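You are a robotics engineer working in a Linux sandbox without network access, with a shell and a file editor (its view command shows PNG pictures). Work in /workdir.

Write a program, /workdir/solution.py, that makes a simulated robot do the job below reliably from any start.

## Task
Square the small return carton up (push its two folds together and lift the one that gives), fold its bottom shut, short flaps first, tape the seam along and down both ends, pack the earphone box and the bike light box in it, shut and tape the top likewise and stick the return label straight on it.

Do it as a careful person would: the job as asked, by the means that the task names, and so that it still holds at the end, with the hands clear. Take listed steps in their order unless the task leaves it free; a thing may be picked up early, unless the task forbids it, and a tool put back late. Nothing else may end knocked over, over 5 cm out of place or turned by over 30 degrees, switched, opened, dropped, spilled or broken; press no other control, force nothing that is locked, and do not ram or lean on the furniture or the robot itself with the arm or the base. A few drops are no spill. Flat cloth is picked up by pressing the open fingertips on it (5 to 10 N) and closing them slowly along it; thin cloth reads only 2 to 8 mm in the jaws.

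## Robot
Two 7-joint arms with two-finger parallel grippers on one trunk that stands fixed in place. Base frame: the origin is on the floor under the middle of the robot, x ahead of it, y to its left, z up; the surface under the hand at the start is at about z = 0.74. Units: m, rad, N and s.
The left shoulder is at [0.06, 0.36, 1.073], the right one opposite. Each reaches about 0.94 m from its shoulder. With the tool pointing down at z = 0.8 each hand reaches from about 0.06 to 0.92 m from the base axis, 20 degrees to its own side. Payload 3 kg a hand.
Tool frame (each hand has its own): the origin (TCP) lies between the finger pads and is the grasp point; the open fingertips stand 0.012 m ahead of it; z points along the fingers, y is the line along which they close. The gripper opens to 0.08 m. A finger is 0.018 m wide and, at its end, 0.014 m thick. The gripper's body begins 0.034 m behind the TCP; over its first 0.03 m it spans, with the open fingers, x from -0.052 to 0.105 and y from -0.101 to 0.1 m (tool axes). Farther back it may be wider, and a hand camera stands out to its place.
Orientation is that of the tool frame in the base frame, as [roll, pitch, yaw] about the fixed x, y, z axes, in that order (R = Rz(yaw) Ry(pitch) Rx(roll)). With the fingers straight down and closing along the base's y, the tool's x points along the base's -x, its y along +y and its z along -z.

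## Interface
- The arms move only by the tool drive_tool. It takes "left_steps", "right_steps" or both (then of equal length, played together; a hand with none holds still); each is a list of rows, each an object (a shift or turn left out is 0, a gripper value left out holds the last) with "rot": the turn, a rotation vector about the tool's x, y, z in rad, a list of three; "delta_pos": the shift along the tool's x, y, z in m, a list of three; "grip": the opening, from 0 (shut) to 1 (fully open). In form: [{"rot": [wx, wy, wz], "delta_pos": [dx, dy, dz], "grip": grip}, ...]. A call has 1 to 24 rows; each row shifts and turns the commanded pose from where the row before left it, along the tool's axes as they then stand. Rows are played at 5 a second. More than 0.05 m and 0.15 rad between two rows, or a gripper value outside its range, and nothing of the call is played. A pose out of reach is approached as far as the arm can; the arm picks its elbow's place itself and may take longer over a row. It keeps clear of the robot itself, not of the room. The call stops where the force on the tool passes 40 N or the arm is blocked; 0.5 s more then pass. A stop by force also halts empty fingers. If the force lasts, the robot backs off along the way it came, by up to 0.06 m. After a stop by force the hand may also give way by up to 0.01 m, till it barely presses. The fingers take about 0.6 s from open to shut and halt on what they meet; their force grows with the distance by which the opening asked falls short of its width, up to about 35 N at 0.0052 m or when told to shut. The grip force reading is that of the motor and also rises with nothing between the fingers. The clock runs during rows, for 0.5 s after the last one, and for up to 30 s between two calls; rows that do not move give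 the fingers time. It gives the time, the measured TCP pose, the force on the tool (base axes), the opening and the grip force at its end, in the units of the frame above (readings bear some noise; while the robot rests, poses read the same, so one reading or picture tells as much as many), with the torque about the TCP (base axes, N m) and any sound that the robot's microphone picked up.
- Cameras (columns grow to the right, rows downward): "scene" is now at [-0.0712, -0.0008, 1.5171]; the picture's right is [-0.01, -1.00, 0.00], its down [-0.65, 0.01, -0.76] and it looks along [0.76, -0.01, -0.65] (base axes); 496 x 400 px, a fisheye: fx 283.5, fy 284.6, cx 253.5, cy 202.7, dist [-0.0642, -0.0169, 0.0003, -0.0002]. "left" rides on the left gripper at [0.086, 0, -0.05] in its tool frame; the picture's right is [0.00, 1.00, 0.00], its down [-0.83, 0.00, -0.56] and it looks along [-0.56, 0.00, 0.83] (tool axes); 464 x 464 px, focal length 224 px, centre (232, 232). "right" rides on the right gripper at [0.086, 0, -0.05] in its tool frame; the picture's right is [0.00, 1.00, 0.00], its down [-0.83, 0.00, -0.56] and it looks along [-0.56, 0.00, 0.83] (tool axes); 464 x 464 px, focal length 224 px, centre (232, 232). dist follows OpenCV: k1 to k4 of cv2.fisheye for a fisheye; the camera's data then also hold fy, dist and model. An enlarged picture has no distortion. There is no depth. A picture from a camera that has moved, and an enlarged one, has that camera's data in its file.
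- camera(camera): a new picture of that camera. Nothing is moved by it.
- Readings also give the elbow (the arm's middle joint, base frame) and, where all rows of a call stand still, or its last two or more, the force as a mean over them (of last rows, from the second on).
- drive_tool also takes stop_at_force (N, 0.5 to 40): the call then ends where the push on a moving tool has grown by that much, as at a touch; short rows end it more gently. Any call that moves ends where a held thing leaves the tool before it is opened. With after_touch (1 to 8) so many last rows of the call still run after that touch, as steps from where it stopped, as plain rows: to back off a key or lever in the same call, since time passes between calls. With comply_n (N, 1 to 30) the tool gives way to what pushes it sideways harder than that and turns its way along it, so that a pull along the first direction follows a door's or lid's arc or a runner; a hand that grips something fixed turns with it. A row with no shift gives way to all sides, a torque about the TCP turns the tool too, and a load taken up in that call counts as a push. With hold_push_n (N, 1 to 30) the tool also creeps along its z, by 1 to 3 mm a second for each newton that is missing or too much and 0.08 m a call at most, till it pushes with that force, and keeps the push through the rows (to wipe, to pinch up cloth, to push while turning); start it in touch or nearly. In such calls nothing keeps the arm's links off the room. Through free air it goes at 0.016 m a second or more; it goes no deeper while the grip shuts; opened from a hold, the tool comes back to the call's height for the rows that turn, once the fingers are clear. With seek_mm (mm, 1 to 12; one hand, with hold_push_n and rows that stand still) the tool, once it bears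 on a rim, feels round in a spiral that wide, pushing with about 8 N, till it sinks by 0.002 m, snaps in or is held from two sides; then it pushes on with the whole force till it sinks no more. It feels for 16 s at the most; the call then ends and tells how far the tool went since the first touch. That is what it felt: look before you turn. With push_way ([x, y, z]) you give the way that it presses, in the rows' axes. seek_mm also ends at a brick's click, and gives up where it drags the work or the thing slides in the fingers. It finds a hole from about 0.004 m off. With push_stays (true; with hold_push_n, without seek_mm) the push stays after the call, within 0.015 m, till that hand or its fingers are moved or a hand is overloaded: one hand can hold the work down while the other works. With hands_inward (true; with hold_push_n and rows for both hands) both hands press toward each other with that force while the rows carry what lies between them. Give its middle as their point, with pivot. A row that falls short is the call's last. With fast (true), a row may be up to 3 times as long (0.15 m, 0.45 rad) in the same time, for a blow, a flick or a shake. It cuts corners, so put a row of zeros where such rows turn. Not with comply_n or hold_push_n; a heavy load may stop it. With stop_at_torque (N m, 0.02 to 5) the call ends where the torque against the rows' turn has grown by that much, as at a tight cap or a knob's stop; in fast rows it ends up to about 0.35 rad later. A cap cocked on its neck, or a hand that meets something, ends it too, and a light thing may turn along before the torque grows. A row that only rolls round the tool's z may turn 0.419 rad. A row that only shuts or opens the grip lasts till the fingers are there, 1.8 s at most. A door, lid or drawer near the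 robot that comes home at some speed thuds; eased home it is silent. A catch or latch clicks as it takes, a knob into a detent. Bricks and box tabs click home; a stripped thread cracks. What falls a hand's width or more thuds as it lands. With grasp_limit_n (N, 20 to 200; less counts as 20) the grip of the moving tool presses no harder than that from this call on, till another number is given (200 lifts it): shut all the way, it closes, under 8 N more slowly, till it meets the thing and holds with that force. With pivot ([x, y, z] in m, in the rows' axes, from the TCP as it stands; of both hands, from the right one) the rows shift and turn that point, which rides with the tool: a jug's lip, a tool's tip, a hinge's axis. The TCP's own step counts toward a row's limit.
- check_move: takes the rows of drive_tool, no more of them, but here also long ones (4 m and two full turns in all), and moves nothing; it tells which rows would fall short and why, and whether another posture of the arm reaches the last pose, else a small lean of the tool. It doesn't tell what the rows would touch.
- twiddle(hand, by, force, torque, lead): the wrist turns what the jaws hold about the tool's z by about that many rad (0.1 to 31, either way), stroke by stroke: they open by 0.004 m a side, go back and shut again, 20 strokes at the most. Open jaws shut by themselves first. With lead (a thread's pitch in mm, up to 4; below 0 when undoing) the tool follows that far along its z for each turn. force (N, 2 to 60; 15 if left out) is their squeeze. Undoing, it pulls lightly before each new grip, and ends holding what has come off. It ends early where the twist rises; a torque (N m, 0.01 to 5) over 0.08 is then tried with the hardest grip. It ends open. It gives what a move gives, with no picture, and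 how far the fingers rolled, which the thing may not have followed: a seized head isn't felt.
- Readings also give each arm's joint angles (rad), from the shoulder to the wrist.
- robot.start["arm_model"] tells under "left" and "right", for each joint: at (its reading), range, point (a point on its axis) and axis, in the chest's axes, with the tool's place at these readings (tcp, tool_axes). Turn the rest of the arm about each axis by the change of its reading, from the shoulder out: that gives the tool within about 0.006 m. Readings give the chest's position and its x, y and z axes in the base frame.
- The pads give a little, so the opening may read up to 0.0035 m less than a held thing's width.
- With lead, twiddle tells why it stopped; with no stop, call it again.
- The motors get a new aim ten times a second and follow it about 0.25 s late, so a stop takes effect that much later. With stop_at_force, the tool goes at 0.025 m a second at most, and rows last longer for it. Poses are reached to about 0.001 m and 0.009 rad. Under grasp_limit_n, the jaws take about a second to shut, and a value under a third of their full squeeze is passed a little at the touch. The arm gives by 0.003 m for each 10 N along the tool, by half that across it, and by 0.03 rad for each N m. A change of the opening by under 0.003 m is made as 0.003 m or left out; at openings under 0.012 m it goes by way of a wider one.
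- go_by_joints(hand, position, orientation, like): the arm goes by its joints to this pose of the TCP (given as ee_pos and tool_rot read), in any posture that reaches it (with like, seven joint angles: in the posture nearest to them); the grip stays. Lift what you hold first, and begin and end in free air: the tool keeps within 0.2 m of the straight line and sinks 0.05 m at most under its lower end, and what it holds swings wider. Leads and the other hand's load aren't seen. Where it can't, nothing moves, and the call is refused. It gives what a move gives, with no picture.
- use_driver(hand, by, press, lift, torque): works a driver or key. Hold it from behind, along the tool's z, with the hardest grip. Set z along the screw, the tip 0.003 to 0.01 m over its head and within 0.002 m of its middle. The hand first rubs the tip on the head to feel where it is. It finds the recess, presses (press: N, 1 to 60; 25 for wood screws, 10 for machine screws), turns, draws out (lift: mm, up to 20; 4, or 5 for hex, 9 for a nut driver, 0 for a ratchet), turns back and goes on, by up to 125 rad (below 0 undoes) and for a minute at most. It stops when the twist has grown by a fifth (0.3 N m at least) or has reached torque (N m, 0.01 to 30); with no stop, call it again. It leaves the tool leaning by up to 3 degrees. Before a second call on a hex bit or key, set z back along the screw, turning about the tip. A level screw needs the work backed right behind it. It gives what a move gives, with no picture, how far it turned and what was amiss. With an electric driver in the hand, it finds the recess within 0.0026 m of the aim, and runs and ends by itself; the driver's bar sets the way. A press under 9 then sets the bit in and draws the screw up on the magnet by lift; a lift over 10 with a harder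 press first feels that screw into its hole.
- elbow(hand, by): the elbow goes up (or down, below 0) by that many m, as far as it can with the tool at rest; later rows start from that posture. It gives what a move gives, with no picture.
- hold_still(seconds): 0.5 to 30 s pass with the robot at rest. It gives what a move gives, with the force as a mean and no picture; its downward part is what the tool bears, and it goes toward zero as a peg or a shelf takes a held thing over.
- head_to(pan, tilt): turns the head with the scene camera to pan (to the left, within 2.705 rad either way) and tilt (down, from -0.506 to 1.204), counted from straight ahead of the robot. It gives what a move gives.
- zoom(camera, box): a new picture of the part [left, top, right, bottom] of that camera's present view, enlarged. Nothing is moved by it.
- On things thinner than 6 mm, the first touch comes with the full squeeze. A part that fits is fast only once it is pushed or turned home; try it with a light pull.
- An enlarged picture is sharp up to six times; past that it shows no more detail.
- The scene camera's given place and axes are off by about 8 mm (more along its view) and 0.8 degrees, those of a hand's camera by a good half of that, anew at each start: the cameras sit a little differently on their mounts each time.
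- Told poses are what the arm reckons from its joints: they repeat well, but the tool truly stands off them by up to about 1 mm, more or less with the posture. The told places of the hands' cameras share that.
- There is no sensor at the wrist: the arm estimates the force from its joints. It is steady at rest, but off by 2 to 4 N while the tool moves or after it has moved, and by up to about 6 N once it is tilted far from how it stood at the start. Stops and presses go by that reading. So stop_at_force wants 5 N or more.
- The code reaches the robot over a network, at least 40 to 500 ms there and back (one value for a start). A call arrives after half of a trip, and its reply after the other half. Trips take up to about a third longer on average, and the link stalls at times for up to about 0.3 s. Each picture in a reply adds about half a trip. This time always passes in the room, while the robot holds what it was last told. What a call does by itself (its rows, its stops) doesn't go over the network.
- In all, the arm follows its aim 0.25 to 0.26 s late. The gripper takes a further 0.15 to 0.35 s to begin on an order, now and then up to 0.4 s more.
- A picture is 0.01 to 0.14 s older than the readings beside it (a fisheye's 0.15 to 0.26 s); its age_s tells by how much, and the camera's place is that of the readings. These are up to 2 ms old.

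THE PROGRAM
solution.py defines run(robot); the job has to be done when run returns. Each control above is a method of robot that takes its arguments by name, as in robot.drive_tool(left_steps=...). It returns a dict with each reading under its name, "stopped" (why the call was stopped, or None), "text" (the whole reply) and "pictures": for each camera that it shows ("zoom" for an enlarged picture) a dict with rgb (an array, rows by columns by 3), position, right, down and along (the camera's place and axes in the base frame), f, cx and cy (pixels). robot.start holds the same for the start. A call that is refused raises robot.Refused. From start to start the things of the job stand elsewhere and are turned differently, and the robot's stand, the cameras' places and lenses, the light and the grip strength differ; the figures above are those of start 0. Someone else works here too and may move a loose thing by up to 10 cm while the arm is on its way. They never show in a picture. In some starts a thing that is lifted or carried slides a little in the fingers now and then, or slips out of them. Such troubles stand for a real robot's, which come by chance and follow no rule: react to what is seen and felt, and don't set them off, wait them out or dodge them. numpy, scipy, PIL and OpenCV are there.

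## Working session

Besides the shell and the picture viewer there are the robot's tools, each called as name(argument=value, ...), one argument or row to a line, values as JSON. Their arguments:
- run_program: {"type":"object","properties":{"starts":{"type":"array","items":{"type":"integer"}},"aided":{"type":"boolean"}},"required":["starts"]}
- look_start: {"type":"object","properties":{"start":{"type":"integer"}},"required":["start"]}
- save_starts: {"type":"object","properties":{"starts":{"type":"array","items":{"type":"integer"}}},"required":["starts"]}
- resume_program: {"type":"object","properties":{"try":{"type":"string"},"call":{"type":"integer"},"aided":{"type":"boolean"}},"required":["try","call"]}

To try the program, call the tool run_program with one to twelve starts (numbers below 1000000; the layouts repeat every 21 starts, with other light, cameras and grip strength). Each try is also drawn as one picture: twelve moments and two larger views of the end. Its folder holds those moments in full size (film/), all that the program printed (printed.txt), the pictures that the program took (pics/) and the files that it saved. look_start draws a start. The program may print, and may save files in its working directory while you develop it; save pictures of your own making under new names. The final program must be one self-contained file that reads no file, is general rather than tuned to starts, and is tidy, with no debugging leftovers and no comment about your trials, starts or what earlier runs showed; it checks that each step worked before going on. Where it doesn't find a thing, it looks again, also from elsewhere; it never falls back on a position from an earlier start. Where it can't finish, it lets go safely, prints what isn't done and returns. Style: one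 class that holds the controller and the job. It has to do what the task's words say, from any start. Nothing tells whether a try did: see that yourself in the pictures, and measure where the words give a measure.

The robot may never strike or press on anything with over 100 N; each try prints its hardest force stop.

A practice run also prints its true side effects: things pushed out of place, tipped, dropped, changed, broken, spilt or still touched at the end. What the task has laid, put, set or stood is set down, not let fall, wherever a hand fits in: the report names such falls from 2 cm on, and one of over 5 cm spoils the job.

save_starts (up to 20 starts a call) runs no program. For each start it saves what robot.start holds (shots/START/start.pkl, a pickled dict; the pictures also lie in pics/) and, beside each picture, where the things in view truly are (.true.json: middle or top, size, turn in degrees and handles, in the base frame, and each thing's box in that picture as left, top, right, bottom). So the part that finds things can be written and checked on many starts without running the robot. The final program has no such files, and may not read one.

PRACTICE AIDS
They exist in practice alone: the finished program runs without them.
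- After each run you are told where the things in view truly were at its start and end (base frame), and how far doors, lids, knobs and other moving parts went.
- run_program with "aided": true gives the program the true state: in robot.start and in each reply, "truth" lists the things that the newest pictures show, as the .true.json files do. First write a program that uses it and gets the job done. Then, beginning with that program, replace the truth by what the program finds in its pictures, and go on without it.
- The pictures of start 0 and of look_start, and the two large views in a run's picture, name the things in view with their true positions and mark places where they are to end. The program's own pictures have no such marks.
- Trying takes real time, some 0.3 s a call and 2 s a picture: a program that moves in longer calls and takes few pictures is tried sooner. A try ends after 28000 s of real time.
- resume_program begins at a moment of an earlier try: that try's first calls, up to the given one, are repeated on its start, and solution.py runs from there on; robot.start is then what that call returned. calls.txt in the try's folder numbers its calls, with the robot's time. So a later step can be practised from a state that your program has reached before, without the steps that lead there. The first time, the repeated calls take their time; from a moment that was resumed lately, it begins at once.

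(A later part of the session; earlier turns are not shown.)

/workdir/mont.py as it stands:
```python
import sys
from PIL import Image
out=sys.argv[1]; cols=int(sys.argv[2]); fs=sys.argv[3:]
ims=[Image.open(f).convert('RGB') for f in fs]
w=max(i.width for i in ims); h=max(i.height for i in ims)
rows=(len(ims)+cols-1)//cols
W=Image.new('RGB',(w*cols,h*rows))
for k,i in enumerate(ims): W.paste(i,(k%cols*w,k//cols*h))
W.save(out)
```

```bash
cd /workdir && cat dev.py && cat mk2.py && cat lg.sh lr.sh && cat x.py
```

```text
import pickle, traceback, time
from PIL import Image
np.set_printoptions(precision=4, suppress=True, linewidth=200)
FIRST, LAST = 'survey', 'short1'
STATE = None


class Spy:
    def __init__(self, robot, dev): self._r, self._d, self.start, self.Refused = robot, dev, robot.start, robot.Refused
    def __getattr__(self, name):
        f = getattr(self._r, name)
        def call(**kw):
            d = self._d; r = f(**kw); d.calls += 1
            for t in r.get('truth') or []:
                d.truth[t['name'].replace('small return carton ', '').replace('small return ', '')] = dict(t, call=d.calls)
            print('###', d.calls, name, {k: (v if not k.endswith('steps') else len(v)) for k, v in kw.items()}, '\n', r['text'][:1500], file=d.text, flush=True)
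            if 'right_elbow' in r: d.elbow = min(d.elbow, r['right_elbow'][1])
            for l in r['text'].split('\n'):
                if 'reach' in l or 'stopped' in l or 'thud' in l or 'left the' in l: d.log('   !!', d.calls, l[:260])
            return r
        return call


class Dev(Job):
    def __init__(self, robot):
        self.calls, self.truth, self.elbow, self.out = 0, {}, 0, open('log.txt', 'w'); self.text = open('text.txt', 'w')
        super().__init__(Spy(robot, self))
        for t in robot.start.get('truth') or []: self.truth[t['name'].replace('small return carton ', '').replace('small return ', '')] = dict(t, call=0)
    def log(self, *a): print(*a, file=self.out, flush=True)
    def seen(self, cams=('scene',)):
        c = self.calls
        for cam in cams: self.pic = self.robot.camera(camera=cam)['pictures'][cam]
        return {k: t for k, t in self.truth.items() if t['call'] > c}
    def hunt(self, ok, cams=('scene', 'left', 'right')):
        c = self.calls
        for cam in cams + ('z1', 'z2', 'z3'):
            if cam[0] == 'z': self.robot.zoom(camera='scene', box={'z1': [170, 130, 340, 290], 'z2': [100, 150, 260, 290], 'z3': [280, 160, 420, 290]}[cam])
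            else: self.robot.camera(camera=cam)
            T = {k: t for k, t in self.truth.items() if t['call'] > c}
            if ok(T): return T
        return T
    def true_carton(self, T):
        c = self.carton; rows = []; yaws = []
        for k, t in T.items():
            if k.endswith('flap'):
                p = c.local(t['pivot'])[:2]
                N = [vec(0, .075), vec(0, -.075)] if k.split()[0] in ('front', 'back') else [vec(.11, 0), vec(-.11, 0)]
                n = min(N, key=lambda n: np.linalg.norm(n - p)); rows.append((n, p))
                yaws.append((k.split()[0] in ('front', 'back'), wrap(np.degrees(np.arctan2(t['axis'][1], t['axis'][0])) - c.yaw, 90)))
        if not rows: return None
        th = np.mean([y for l, y in yaws if l] or [y for l, y in yaws]); R = rz(th)[:2, :2]
        d = np.mean([p - R @ n for n, p in rows], 0)
        o = c.point(vec(*d, 0)); return Place(o[0], o[1], c.yaw + th)
    def report(self, what, look=True):
        s = f"[{self.now['clock']:.0f} #{self.calls}] {what}:"
        A = self.carton.axes if self.carton is not None and self.carton.yaw > -60 else np.eye(3)
        for h in HANDS:
            s += f" {h[0]} e{((self.position(h) - self.aim[h][0]) @ A * 1000).round(1)} F{(self.force(h) @ A).round(0)} w{self.opening(h) * 1000:.1f}"
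        if self.opening('right') > 0.018 and self.now['right_finger_force'] > 10: s += f" T{(np.array(self.now['right_torque']) @ self.axes('right')).round(2)}"
        if look:
            T = self.seen()
            s += ' | ' + ' '.join(f"{k[0]}{k.split()[1][0]}={t['now']:g}" for k, t in sorted(T.items()) if 'now' in t and abs(t['now']) > 2.5 and k not in ('back wall', 'right wall'))
            if self.carton is not None and self.carton.yaw > -60:
                c = self.true_carton(T)
                if c: s += f" | d{(self.carton.local(c.origin)[:2] * 1000).round(1)} {c.yaw - self.carton.yaw:.1f}"
            if 'inside' in T: s += f" in{T['inside'].get('top')}"
            if 'ack' in what or 'nside' in what or 'stag' in what: s += str([(T[k]['centre'], T[k]['yaw'], T[k]['tilt']) for k in BOXES if k in T])
        self.log(s)
    def snap(self, name, cam='right', box=None):
        r = self.robot.zoom(camera=cam, box=box) if box else self.robot.camera(camera=cam)
        p = list(r['pictures'].values())[0]; self.shots = getattr(self, 'shots', 0) + 1
        Image.fromarray(np.asarray(p['rgb'], np.uint8)).save(f'v{self.shots:02d}_{name}.png')
    def place(self, name, turn=0):
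        t = self.truth[name]; return Place(t['centre'][0], t['centre'][1], t['yaw'] + turn)
    def find_things(self):
        self.log(sorted(self.hunt(lambda T: all(k in T for k in list(BOXES) + ['red tape gun']))))
        for n in BOXES: self.boxes[n] = self.place(n, 90)
        self.gun = self.place('red tape gun'); self.label = self.place('return label', 90)
    def find_box(self, name): self.hunt(lambda T: name in T); self.boxes[name] = self.place(name, 90)
    def find_gun(self): self.hunt(lambda T: 'red tape gun' in T); self.gun = self.place('red tape gun')
    def find_flat(self):
        self.hunt(lambda T: 'left wall' in T or 'back wall' in T); t = max((self.truth[k] for k in ('left wall', 'back wall')), key=lambda t: t['call'])
        yaw = np.degrees(np.arctan2(-t['axis'][1], -t['axis'][0])); c = vec(*t['centre'][:2], 0) - rz(yaw) @ vec(0, 0.11 if 'left' in t['name'] else -0.075, 0)
        self.flat = Place(c[0], c[1], yaw); self.log('flat', c, yaw)
    def find_tube(self):
        self.hunt(lambda T: 'back wall' in T); t = self.truth['back wall']; self.log('tube', t['centre'], t['axis'], t['now'], self.carton.origin)
        self.carton = Place(t['centre'][0], t['centre'][1], -90)
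    def find_carton(self):
        c = self.true_carton(self.hunt(lambda T: sum(k.endswith('flap') for k in T) >= 2)) or self.carton
        self.log('carton', c.origin, round(c.yaw, 1), 'moved', (self.carton.local(c.origin)[:2] * 1000).round(1)); self.carton = c
    def run(self):
        names = [n for n, _ in self.steps()]
        if FIRST != 'survey':
            st = pickle.loads(STATE)
            for k in ('flat', 'carton', 'gun', 'label'): setattr(self, k, st[k] and Place(*st[k]))
            self.boxes = {n: Place(*v) for n, v in st['boxes'].items()}
            self.truth = dict(st['truth'], **self.truth)
            self.rim, self.long_flaps = st['rim'], st['long_flaps']; self.calls = st['calls']
            self.aim = {h: (np.array(p), np.array(R)) for h, (p, R) in st['aim'].items()}
            self.wait(0.5)
        f = lambda p: p and (float(p.origin[0]), float(p.origin[1]), float(p.yaw))
        for n, step in self.steps()[names.index(FIRST):names.index(LAST) + 1]:
            self.log('=====', n, 'call', self.calls, 'clock', self.now['clock']); self.elbow = 0
            try: step()
            except Exception as e:
                self.log(traceback.format_exc()[-700:]); print('FAILED in', n, repr(e)[:200]); self.report('failed'); return
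            self.wait(0.5)
            self.log('elbow', self.elbow, [np.round(self.now[h + '_joint angles'], 2) for h in HANDS])
            st = dict({k: f(getattr(self, k)) for k in ('flat', 'carton', 'gun', 'label')}, boxes={k: f(v) for k, v in self.boxes.items()}, truth={k: dict(t, call=0) for k, t in self.truth.items() if 'carton' not in t['name']}, rim=self.rim, long_flaps=self.long_flaps, calls=self.calls, aim={h: (p.tolist(), R.tolist()) for h, (p, R) in self.aim.items()})
            pickle.dump(st, open(f'after_{n}.pkl', 'wb'))
        self.report('end')


def run(robot):
    Dev(robot).run()
import sys, pickle, re
first, last = sys.argv[1:3]
s = open('job.py').read() + open('dev.py').read().replace("FIRST, LAST = 'survey', 'short1'", f"FIRST, LAST = {first!r}, {last!r}")
if len(sys.argv) > 3:
    b = open(sys.argv[3], 'rb').read(); s = s.replace('STATE = None', 'STATE = %r' % b); print('resume at call', pickle.loads(b)['calls'])
import os
if os.environ.get('X'): s += open('x.py').read()
open('solution.py', 'w').write(s); compile(s, 'solution.py', 'exec')
#!/bin/bash
# lg.sh RUN_DIR FROM_STEP
sed -n "/= $2/,\$p" runs/$1/log.txt | grep -v "^  File\|^    [a-z~]\|^     \|not listed\|^Traceback\|^$" | sed -E 's/ +/ /g; s/\[ /[/g; s/ \]/]/g; s/\. / /g; s/\.\]/]/g; s/array//g' | cut -c1-${3:-200}
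#!/bin/bash
./lg.sh "$@" | sed -E 's/: l e\[[^]]*\] F\[[^]]*\] w[0-9.]+/:/'

class X(Dev):
    def find_gun(self): pass
    def tape_seam(self):
        self.move(left=self.at(-0.04, 0, 0.05, down(180), 0.08), right=self.gun_grip(0.1, 0.05))
        self.move(left=self.at(-0.04, 0, TIP - 0.004, down(180)), right=self.gun_grip(0.03), step=0.008)
        self.go('right', self.gun_grip(), step=0.015, rest=1)
        self.grip('right', 0.0, limit=200); self.wait(1); self.report('gun', False); self.snap('grip')
        for h in (0.005, 0.015, 0.04, 0.1):
            self.go('right', self.gun_grip(h), step=0.005, rest=3); self.report('up %g' % h, False); self.snap('up')
        self.wait(5); self.report('later', False); self.snap('later'); self.snap('scene', 'scene', [260, 80, 400, 220])
        raise Trouble('end')
def run(robot): X(robot).run()
```

```bash
cd /workdir && sed -n 315,375p job.py; ls runs; cat runs/048_start4/log.txt | tail -20
```

```text
        self.move(left=left(2, 0.012, 0.06), right=right(2, 0.012, 0.06))
        self.move(left=left(2, 0.012), right=right(2, 0.012), step=0.02, rest=1)
        self.move(left=[left(2), left(2, push(2))], right=[right(2), right(2, push(2))], step=0.002, rest=1)
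        self.report('squeezed')
        for angles in ([3, 4, 5, 6, 8, 10, 12, 15, 18], range(21, 52, 3), range(54, 85, 3)):
            self.move(left=[left(a, push(a)) for a in angles], right=[right(a, push(a)) for a in angles], rest=2)
            self.report('opened to %d' % angles[-1])
        self.move(right=right(88, 0.001, -0.0035), step=0.002, rest=2)
        self.report('pinned')
        self.move(left=left(85, 0.02, 0.002), step=0.003)
        self.move(left=[left(85, 0.05, 0.03), left(85, 0.12, 0.2), self.parked('left')])
        self.report('alone')
        self.move(right=[right(a, 0.002, -0.002) for a in range(90, 135, 4)], rest=2)
        self.report('overbent')
        self.wait(20)
        self.move(right=[right(a, 0.002, -0.002) for a in range(128, 91, -4)])
        self.move(right=right(92, 0.002, 0.01), step=0.003)
        self.shift('right', vec(-0.02, -0.03, 0.1))
        self.carton = Place(x, tube, -90)
        self.report('squared')

    def stand_up(self):
        """Takes the lying tube by its upper flap, stands it bottom up and turns it to the work place."""
        start, goal = self.carton.origin, self.work_place()
        axes = down(-90, 0) @ rx(90)
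        half_height = FLAP + WALL / 2
        grasp = vec(-half_height + 0.019, 0, HALF_W + CARD / 2)

        def held(x, y, pitch, turn, lift, opening=None):
            middle = vec(x, y, TABLE + half_height * sin(pitch) + (HALF_W + CARD) * cos(pitch) + lift)
            spin = rz(turn) @ ry(pitch)
            return middle + spin @ grasp, spin @ axes, opening

        self.go('right', (vec(0.5, -0.05, 1.08), None, 0.05))
        self.jump('right', held(start[0] - 0.055, start[1], 0, 0, 0.12), [1.32, 0.72, -0.35, 1.93, -1.95, 1.14, 1.19])
        self.go('right', held(start[0] - 0.055, start[1], 0, 0, 0))
        self.go('right', held(start[0], start[1], 0, 0, 0), step=0.015, rest=1)
        self.grip('right', 0.0, limit=30)
        self.report('pinched')
        if abs(self.opening('right') - CARD) > 0.0025:
            raise Trouble('the flap is not between the fingers')
        y = max(0.06, goal.origin[1] + 0.02)
        path = [held(start[0] + (0.6 - start[0]) * a / 90, start[1] + (y - start[1]) * a / 90, a, 0,
                     np.interp(a, [0, 10, 30, 90], [0, 0.01, 0.025, 0.02])) for a in range(0, 91, 10)]
        turn = goal.yaw - 90
        path += [held(0.6 + (goal.origin[0] - 0.6) * k, y + (goal.origin[1] - y) * k, 90, turn * k, 0.02)
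                 for k in np.linspace(0.1, 1, 10)]
        self.go('right', *path, step=0.02, turn=0.1, rest=1)
        self.report('carried')
        self.go('right', held(*goal.origin[:2], 90, turn, 0.0), step=0.005, rest=2)
        self.grip('right', 0.04)
        self.shift('right', up(0.06), step=0.02)
        self.carton, self.rim, self.long_flaps = goal, RIM_UPSIDE_DOWN, 0.0
        self.park('right')

    # ---------------------------------------------------------------- folding

    def at(self, x, y, z, axes, opening=None):
        """A pose given along the seam, across it and above the hinges of the long flaps."""
        return self.carton.pose(vec(x, y, self.rim + z), axes, opening)

002_start1
003_start3
004_start3
005_start3
006_start3
007_start3
008_start3
009_start3
010_start3
011_start3
012_start3
013_start3
014_start3
015_start3
016_start3
017_start3
018_start3
019_start3
020_start3
021_start3
022_start3
023_start3
024_start3
025_start3
026_start3
027_start3
028_start3
029_start3
030_start3
031_start3
032_start3
033_start3
034_start3
035_start3
036_start3
037_start3
038_start3
039_start0
039_start1
039_start2
039_start3
040_start3
041_start3
041_start4
042_start3
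042_start4
043_start4
044_start1
044_start3
044_start4
045_start3
045_start4
046_start3
046_start4
047_start4
048_start4
===== tape1 call 125 clock 212.6
carton [0.6328 0.0765 0.    ] -17.5 moved [-1.2 -1.4]
[222 #131] gun: l e[ 2.2 -1.9  5.9] F[-3.  0. 15.] w78.0 r e[-0.   1.7 -0.7] F[ 1. -3.  0.] w22.1 T[-0.42  0.   -0.17]
[223 #133] up 0.005: l e[ 2.2 -1.9  5.9] F[-3.  0. 15.] w78.0 r e[-0.4  1.4 -1. ] F[ 3. -2. -4.] w22.1 T[-0.04  0.31 -0.1 ]
[225 #135] up 0.015: l e[ 2.2 -1.9  5.9] F[-3.  0. 15.] w78.0 r e[-0.1  1.4 -1.2] F[ 1. -1. -5.] w22.1 T[-0.09  0.27 -0.08]
[228 #137] up 0.04: l e[ 2.3 -1.9  5.9] F[-3.  0. 15.] w78.0 r e[-0.1  1.5 -0.7] F[ 3. -3. -5.] w22.1 T[-0.17  0.32 -0.06]
[232 #139] up 0.1: l e[ 2.3 -1.9  5.9] F[-3.  0. 15.] w78.0 r e[-0.4  1.3 -0.4] F[ 3. -2. -5.] w22.1 T[-0.23  0.46 -0.13]
[237 #141] later: l e[ 2.3 -1.9  5.9] F[-3.  0. 15.] w78.0 r e[-0.5  1.4 -0.4] F[ 3. -2. -5.] w22.1 T[-0.23  0.47 -0.13]
Traceback (most recent call last):
  File "solution.py", line 785, in run
    try: step()
         ~~~~^^
  File "solution.py", line 661, in tape
    self.tape_seam()
    ~~~~~~~~~~~~~~^^
  File "solution.py", line 808, in tape_seam
    raise Trouble('end')
<run_path>.Trouble: end

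[237 #143] failed: l e[ 2.3 -1.9  5.9] F[-3.  0. 15.] w78.0 r e[-0.5  1.4 -0.4] F[ 3. -2. -5.] w22.1 T[-0.23  0.47 -0.13] | bb=90.1 fb=90.1 lb=89.8 lw=87.8 rb=89.8 | d[-0.3 -0.1] 0.0 in[0.635, 0.076, 0.906]
```

View /workdir/start0/pics/000_scene.png

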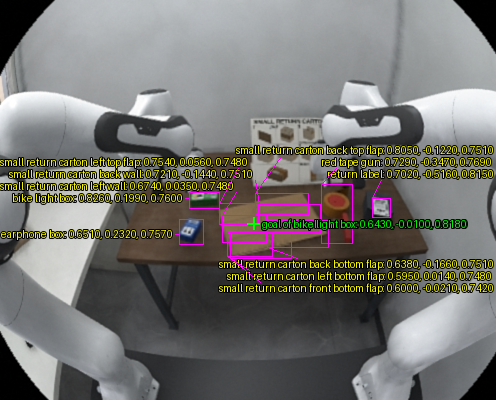

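```bash
cd /workdir && ls runs/048_start4 runs/047_start4 runs/046_start3 | head -80; python3 mont.py tmp/m.png 4 runs/048_start4/v0*.png
```

```text
runs/046_start3:
after_long1.pkl
after_prepare.pkl
after_short1.pkl
after_square.pkl
after_stand.pkl
after_survey.pkl
calls.txt
film
film.png
log.txt
pics
printed.txt
solution.py
text.txt

runs/047_start4:
calls.txt
film
film.png
log.txt
pics
printed.txt
solution.py
text.txt

runs/048_start4:
calls.txt
film
film.png
log.txt
pics
printed.txt
solution.py
text.txt
v01_grip.png
v02_up.png
v03_up.png
v04_up.png
v05_up.png
v06_later.png
v07_scene.png
```

View /workdir/tmp/m.png

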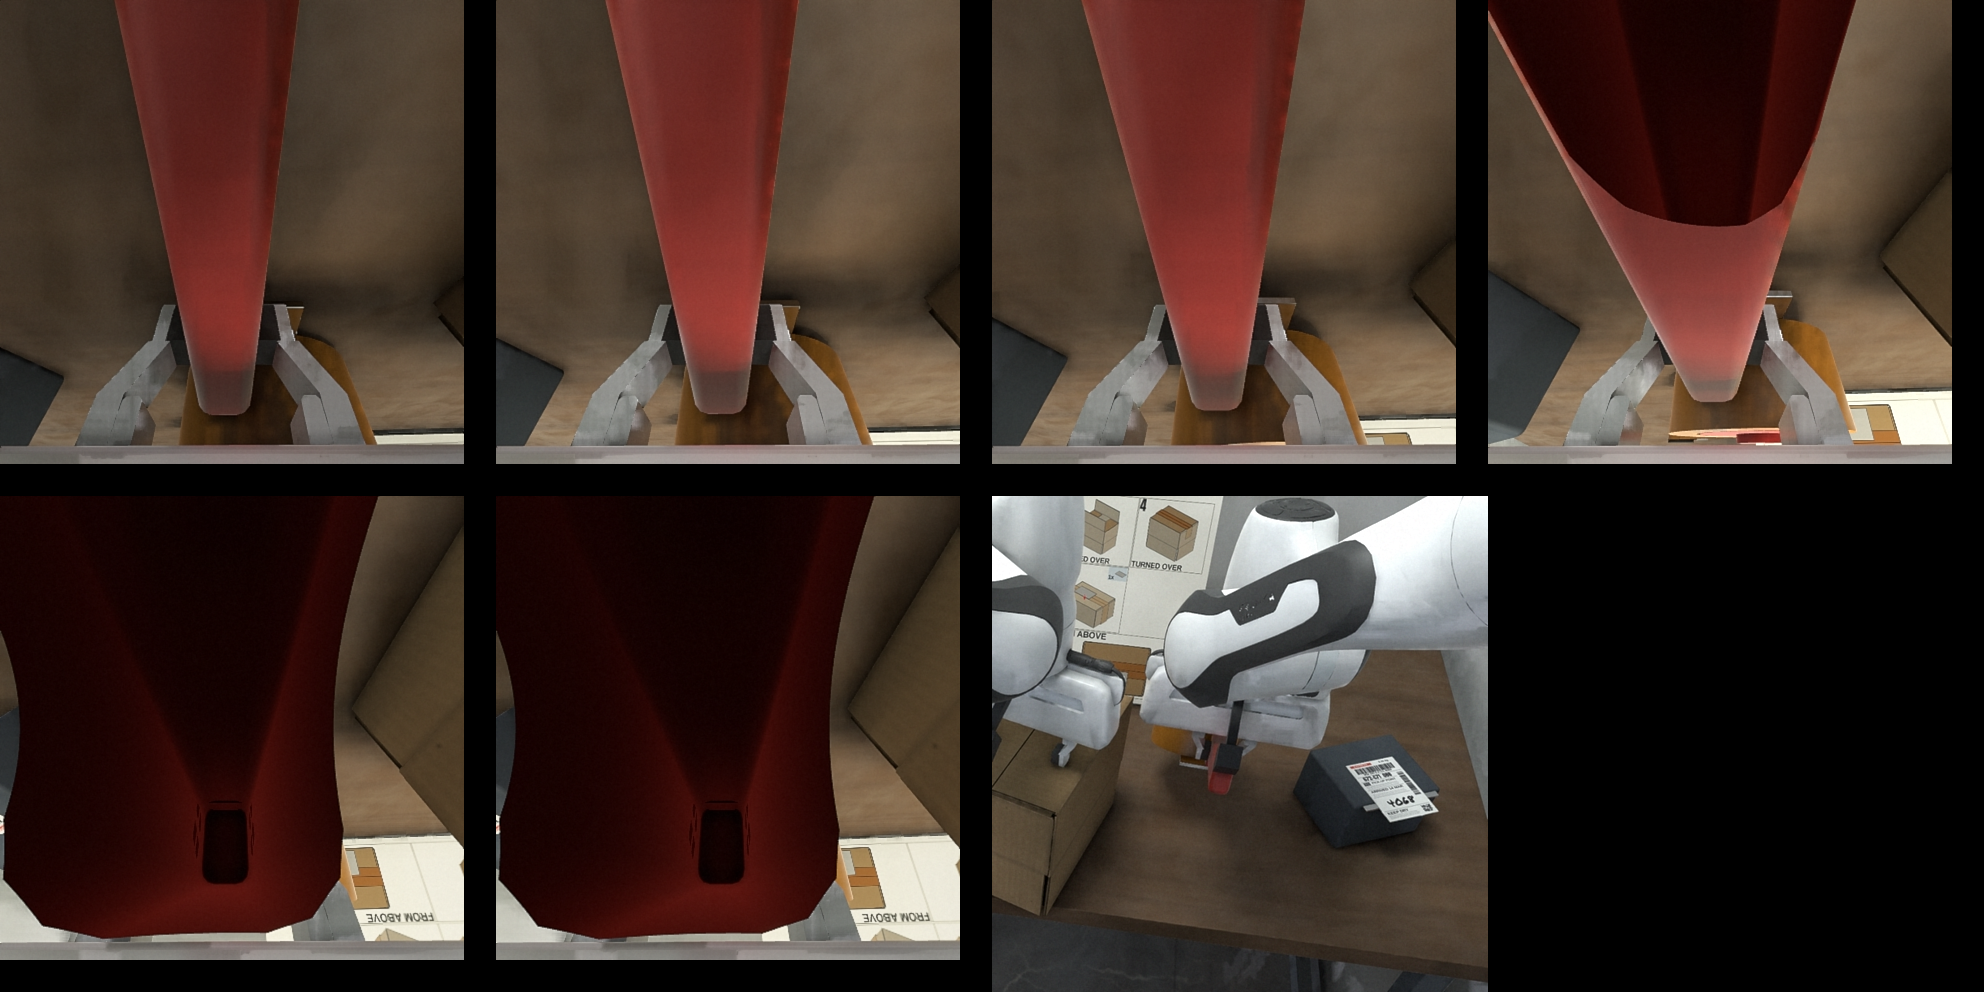

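```bash
cd /workdir && cat vis.py kin.py | head -150; ls runs/017_start3 runs/018_start3 runs/031_start3 runs/032_start3 runs/035_start3; ls tmp | head -100
```

```text
import json, numpy as np, cv2
from PIL import Image
from base import *
def load(path):
    d=json.load(open(path.replace('.png','.json'))); d={k:(np.array(v) if isinstance(v,list) else v) for k,v in d.items()}
    d['rgb']=np.array(Image.open(path).convert('RGB')); return d
def proj(pic,P): return Base.project(None,pic,P)
def ray(pic,u,v):
    d=pic['along']+pic['right']*(u-pic['cx'])/pic['f']+pic['down']*(v-pic['cy'])/pic['f']; return d/np.linalg.norm(d)
def onz(pic,u,v,z):
    d=ray(pic,u,v); return pic['position']+d*(z-pic['position'][2])/d[2]
def tri(obs):
    A=np.zeros((3,3)); b=np.zeros(3)
    for pic,u,v in obs:
        d=ray(pic,u,v); P=np.eye(3)-np.outer(d,d); A+=P; b+=P@pic['position']
    return np.linalg.solve(A,b)
def ortho(pic,z,x0,x1,y0,y1,res=0.0005,grid=0.01):
    xs=np.arange(x1,x0,-res); ys=np.arange(y1,y0,-res)
    P=np.stack(np.broadcast_arrays(xs[:,None],ys[None,:],z),-1).astype(float)
    uv=proj(pic,P).astype(np.float32)-0.5
    im=cv2.remap(pic['rgb'],uv[...,0],uv[...,1],cv2.INTER_CUBIC)
    if grid:
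        ov=im.copy()
        for x in np.arange(np.ceil(x0/grid)*grid,x1,grid):
            r=int(round((x1-x)/res)); cv2.line(ov,(0,r),(im.shape[1],r),(0,255,255),1); cv2.putText(im,'%.2f'%x,(0,r),0,0.35,(255,255,0),1)
        for k,y in enumerate(np.arange(np.ceil(y0/grid)*grid,y1,grid)):
            c=int(round((y1-y)/res)); cv2.line(ov,(c,0),(c,im.shape[0]),(0,255,255),1); cv2.putText(im,'%.2f'%y,(c,10+10*(k%2)),0,0.35,(255,255,0),1)
        im=cv2.addWeighted(im,0.8,ov,0.2,0)
    return im
import numpy as np, pickle
from scipy.spatial.transform import Rotation as Rot
from scipy.optimize import least_squares
from base import *
S=pickle.load(open('/workdir/shots/0/start.pkl','rb'))
M={h:{k:np.array(v,float) for k,v in S['arm_model'][h].items()} for h in HANDS}
CH=V(0,0,1.073)
def rod(a,t):
    K=np.array([[0,-a[2],a[1]],[a[2],0,-a[0]],[-a[1],a[0],0]]); return np.eye(3)+np.sin(t)*K+(1-np.cos(t))*K@K
def fk(h,q,full=False):
    m=M[h]; R=np.eye(3); t=np.zeros(3); pts=[]; ax=[]
    for i in range(7):
        a=m['axis'][i]/np.linalg.norm(m['axis'][i]); p=m['point'][i]
        pts.append(R@p+t+CH); ax.append(R@a)
        Ri=rod(a,q[i]-m['at'][i]); t=t+R@(p-Ri@p); R=R@Ri
    p=R@m['tcp']+t+CH; Rt=R@m['tool_axes'].T
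    return (p,Rt,np.array(pts),np.array(ax)) if full else (p,Rt)
def ik(h,p,R,q0,it=150,center=0.02):
    lo,hi=M[h]['range'][:,0],M[h]['range'][:,1]; q=np.array(q0,float)
    for k in range(it):
        pc,Rc,pts,ax=fk(h,q,True)
        e=np.r_[p-pc,0.3*Rot.from_matrix(R@Rc.T).as_rotvec()]
        if np.linalg.norm(e)<2e-4 and k>5: break
        J=np.vstack([np.cross(ax,pc-pts).T,0.3*ax.T])
        Jp=J.T@np.linalg.inv(J@J.T+1e-4*np.eye(6))
        g=-(np.clip(0.35-(hi-q),0,None)-np.clip(0.35-(q-lo),0,None))
        dq=Jp@e+(np.eye(7)-Jp@J)@g*0.5
        dq*=min(1,0.25/max(1e-9,abs(dq).max()))
        q=np.clip(q+dq,lo,hi)
    pc,Rc=fk(h,q); err=np.linalg.norm(np.r_[p-pc,0.3*Rot.from_matrix(R@Rc.T).as_rotvec()])
    return q,err,min((hi-q).min(),(q-lo).min())
HOME={'left':V(0.04,-0.46,0,2.6,0,1.0,0.03),'right':V(0.13,-0.29,0,2.44,0,1.0,0.13)}
def reach(h,p,R,q0=None,n=8):
    q=HOME[h] if q0 is None else q0
    p0,R0=fk(h,q); rv=Rot.from_matrix(R0.T@R).as_rotvec()
    for s in np.linspace(0,1,n+1)[1:]:
        q,err,mg=ik(h,p0+(np.array(p)-p0)*s,R0@Rot.from_rotvec(rv*s).as_matrix(),q,it=40 if s<1 else 200)
    return q,err,mg
if __name__=='__main__':
    print(fk('right',[0.1,0.77,0,1.25,0.01,1.28,0.1],True)[:3])
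    print(fk('right',[0,0,0,0,0,0,0],True))
    print(fk('left',[0,0,0,0,0,0,0],True))
runs/017_start3:
calls.txt
film
film.png
pics
printed.txt
solution.py

runs/018_start3:
calls.txt
film
film.png
pics
printed.txt
solution.py
v01_lifted.png
v02_up.png
v03_s.png
v04_down.png
v05_drawn.png
v06_l.png
v07_lift.png
v08_l.png

runs/031_start3:
calls.txt
film
film.png
pics
printed.txt
solution.py
v01_l.png
v02_l.png
v03_l.png
v04_lz.png
v05_s.png
v06_sz.png

runs/032_start3:
calls.txt
film
film.png
pics
printed.txt
solution.py
v01_edge.png
v02_down.png
v03_cut.png
v04_off.png
v05_off.png

runs/035_start3:
calls.txt
film
film.png
pics
printed.txt
solution.py
v01_taped.png
v02_far.png
all.png
k1.py
k2.py
k3.py
k4.py
lay.py
m.png
m2.png
```

```bash
cd /workdir && ls runs/01[4-7]_start3/ runs/01[4-7]_start3/pics runs/00[3-5]_start3/pics| head -120; python3 mont.py tmp/m.png 4 runs/018_start3/v02_up.png runs/018_start3/v03_s.png runs/018_start3/v06_l.png runs/018_start3/v08_l.png runs/031_start3/v01_l.png runs/031_start3/v04_lz.png runs/032_start3/v01_edge.png runs/032_start3/v03_cut.png
```

```text
runs/003_start3/pics:
000_left.json
000_left.png
000_right.json
000_right.png
000_scene.json
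000_scene.png
004_scene.json
004_scene.png
005_zoom.json
005_zoom.png
007_right.json
007_right.png
008_zoom.json
008_zoom.png
011_right.json
011_right.png
012_zoom.json
012_zoom.png
014_right.json
014_right.png
015_zoom.json
015_zoom.png

runs/004_start3/pics:
000_left.json
000_left.png
000_right.json
000_right.png
000_scene.json
000_scene.png
004_zoom.json
004_zoom.png
007_right.json
007_right.png
008_zoom.json
008_zoom.png
009_zoom.json
009_zoom.png
010_zoom.json
010_zoom.png
011_zoom.json
011_zoom.png
013_right.json
013_right.png

runs/005_start3/pics:
000_left.json
000_left.png
000_right.json
000_right.png
000_scene.json
000_scene.png
006_zoom.json
006_zoom.png

runs/014_start3/:
calls.txt
film
film.png
pics
printed.txt
solution.py

runs/014_start3/pics:
031_left.json
031_left.png
037_scene.json
037_scene.png
039_scene.json
039_scene.png
041_scene.json
041_scene.png
043_scene.json
043_scene.png
045_scene.json
045_scene.png
047_scene.json
047_scene.png
049_scene.json
049_scene.png
051_scene.json
051_scene.png
053_scene.json
053_scene.png
055_scene.json
055_scene.png
057_scene.json
057_scene.png
059_scene.json
059_scene.png
061_scene.json
061_scene.png
063_scene.json
063_scene.png
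065_scene.json
065_scene.png
067_scene.json
067_scene.png
069_scene.json
069_scene.png
071_scene.json
071_scene.png
074_scene.json
074_scene.png

runs/015_start3/:
calls.txt
film
film.png
pics
printed.txt
solution.py

runs/015_start3/pics:
032_left.json
032_left.png
038_scene.json
038_scene.png
040_scene.json
```

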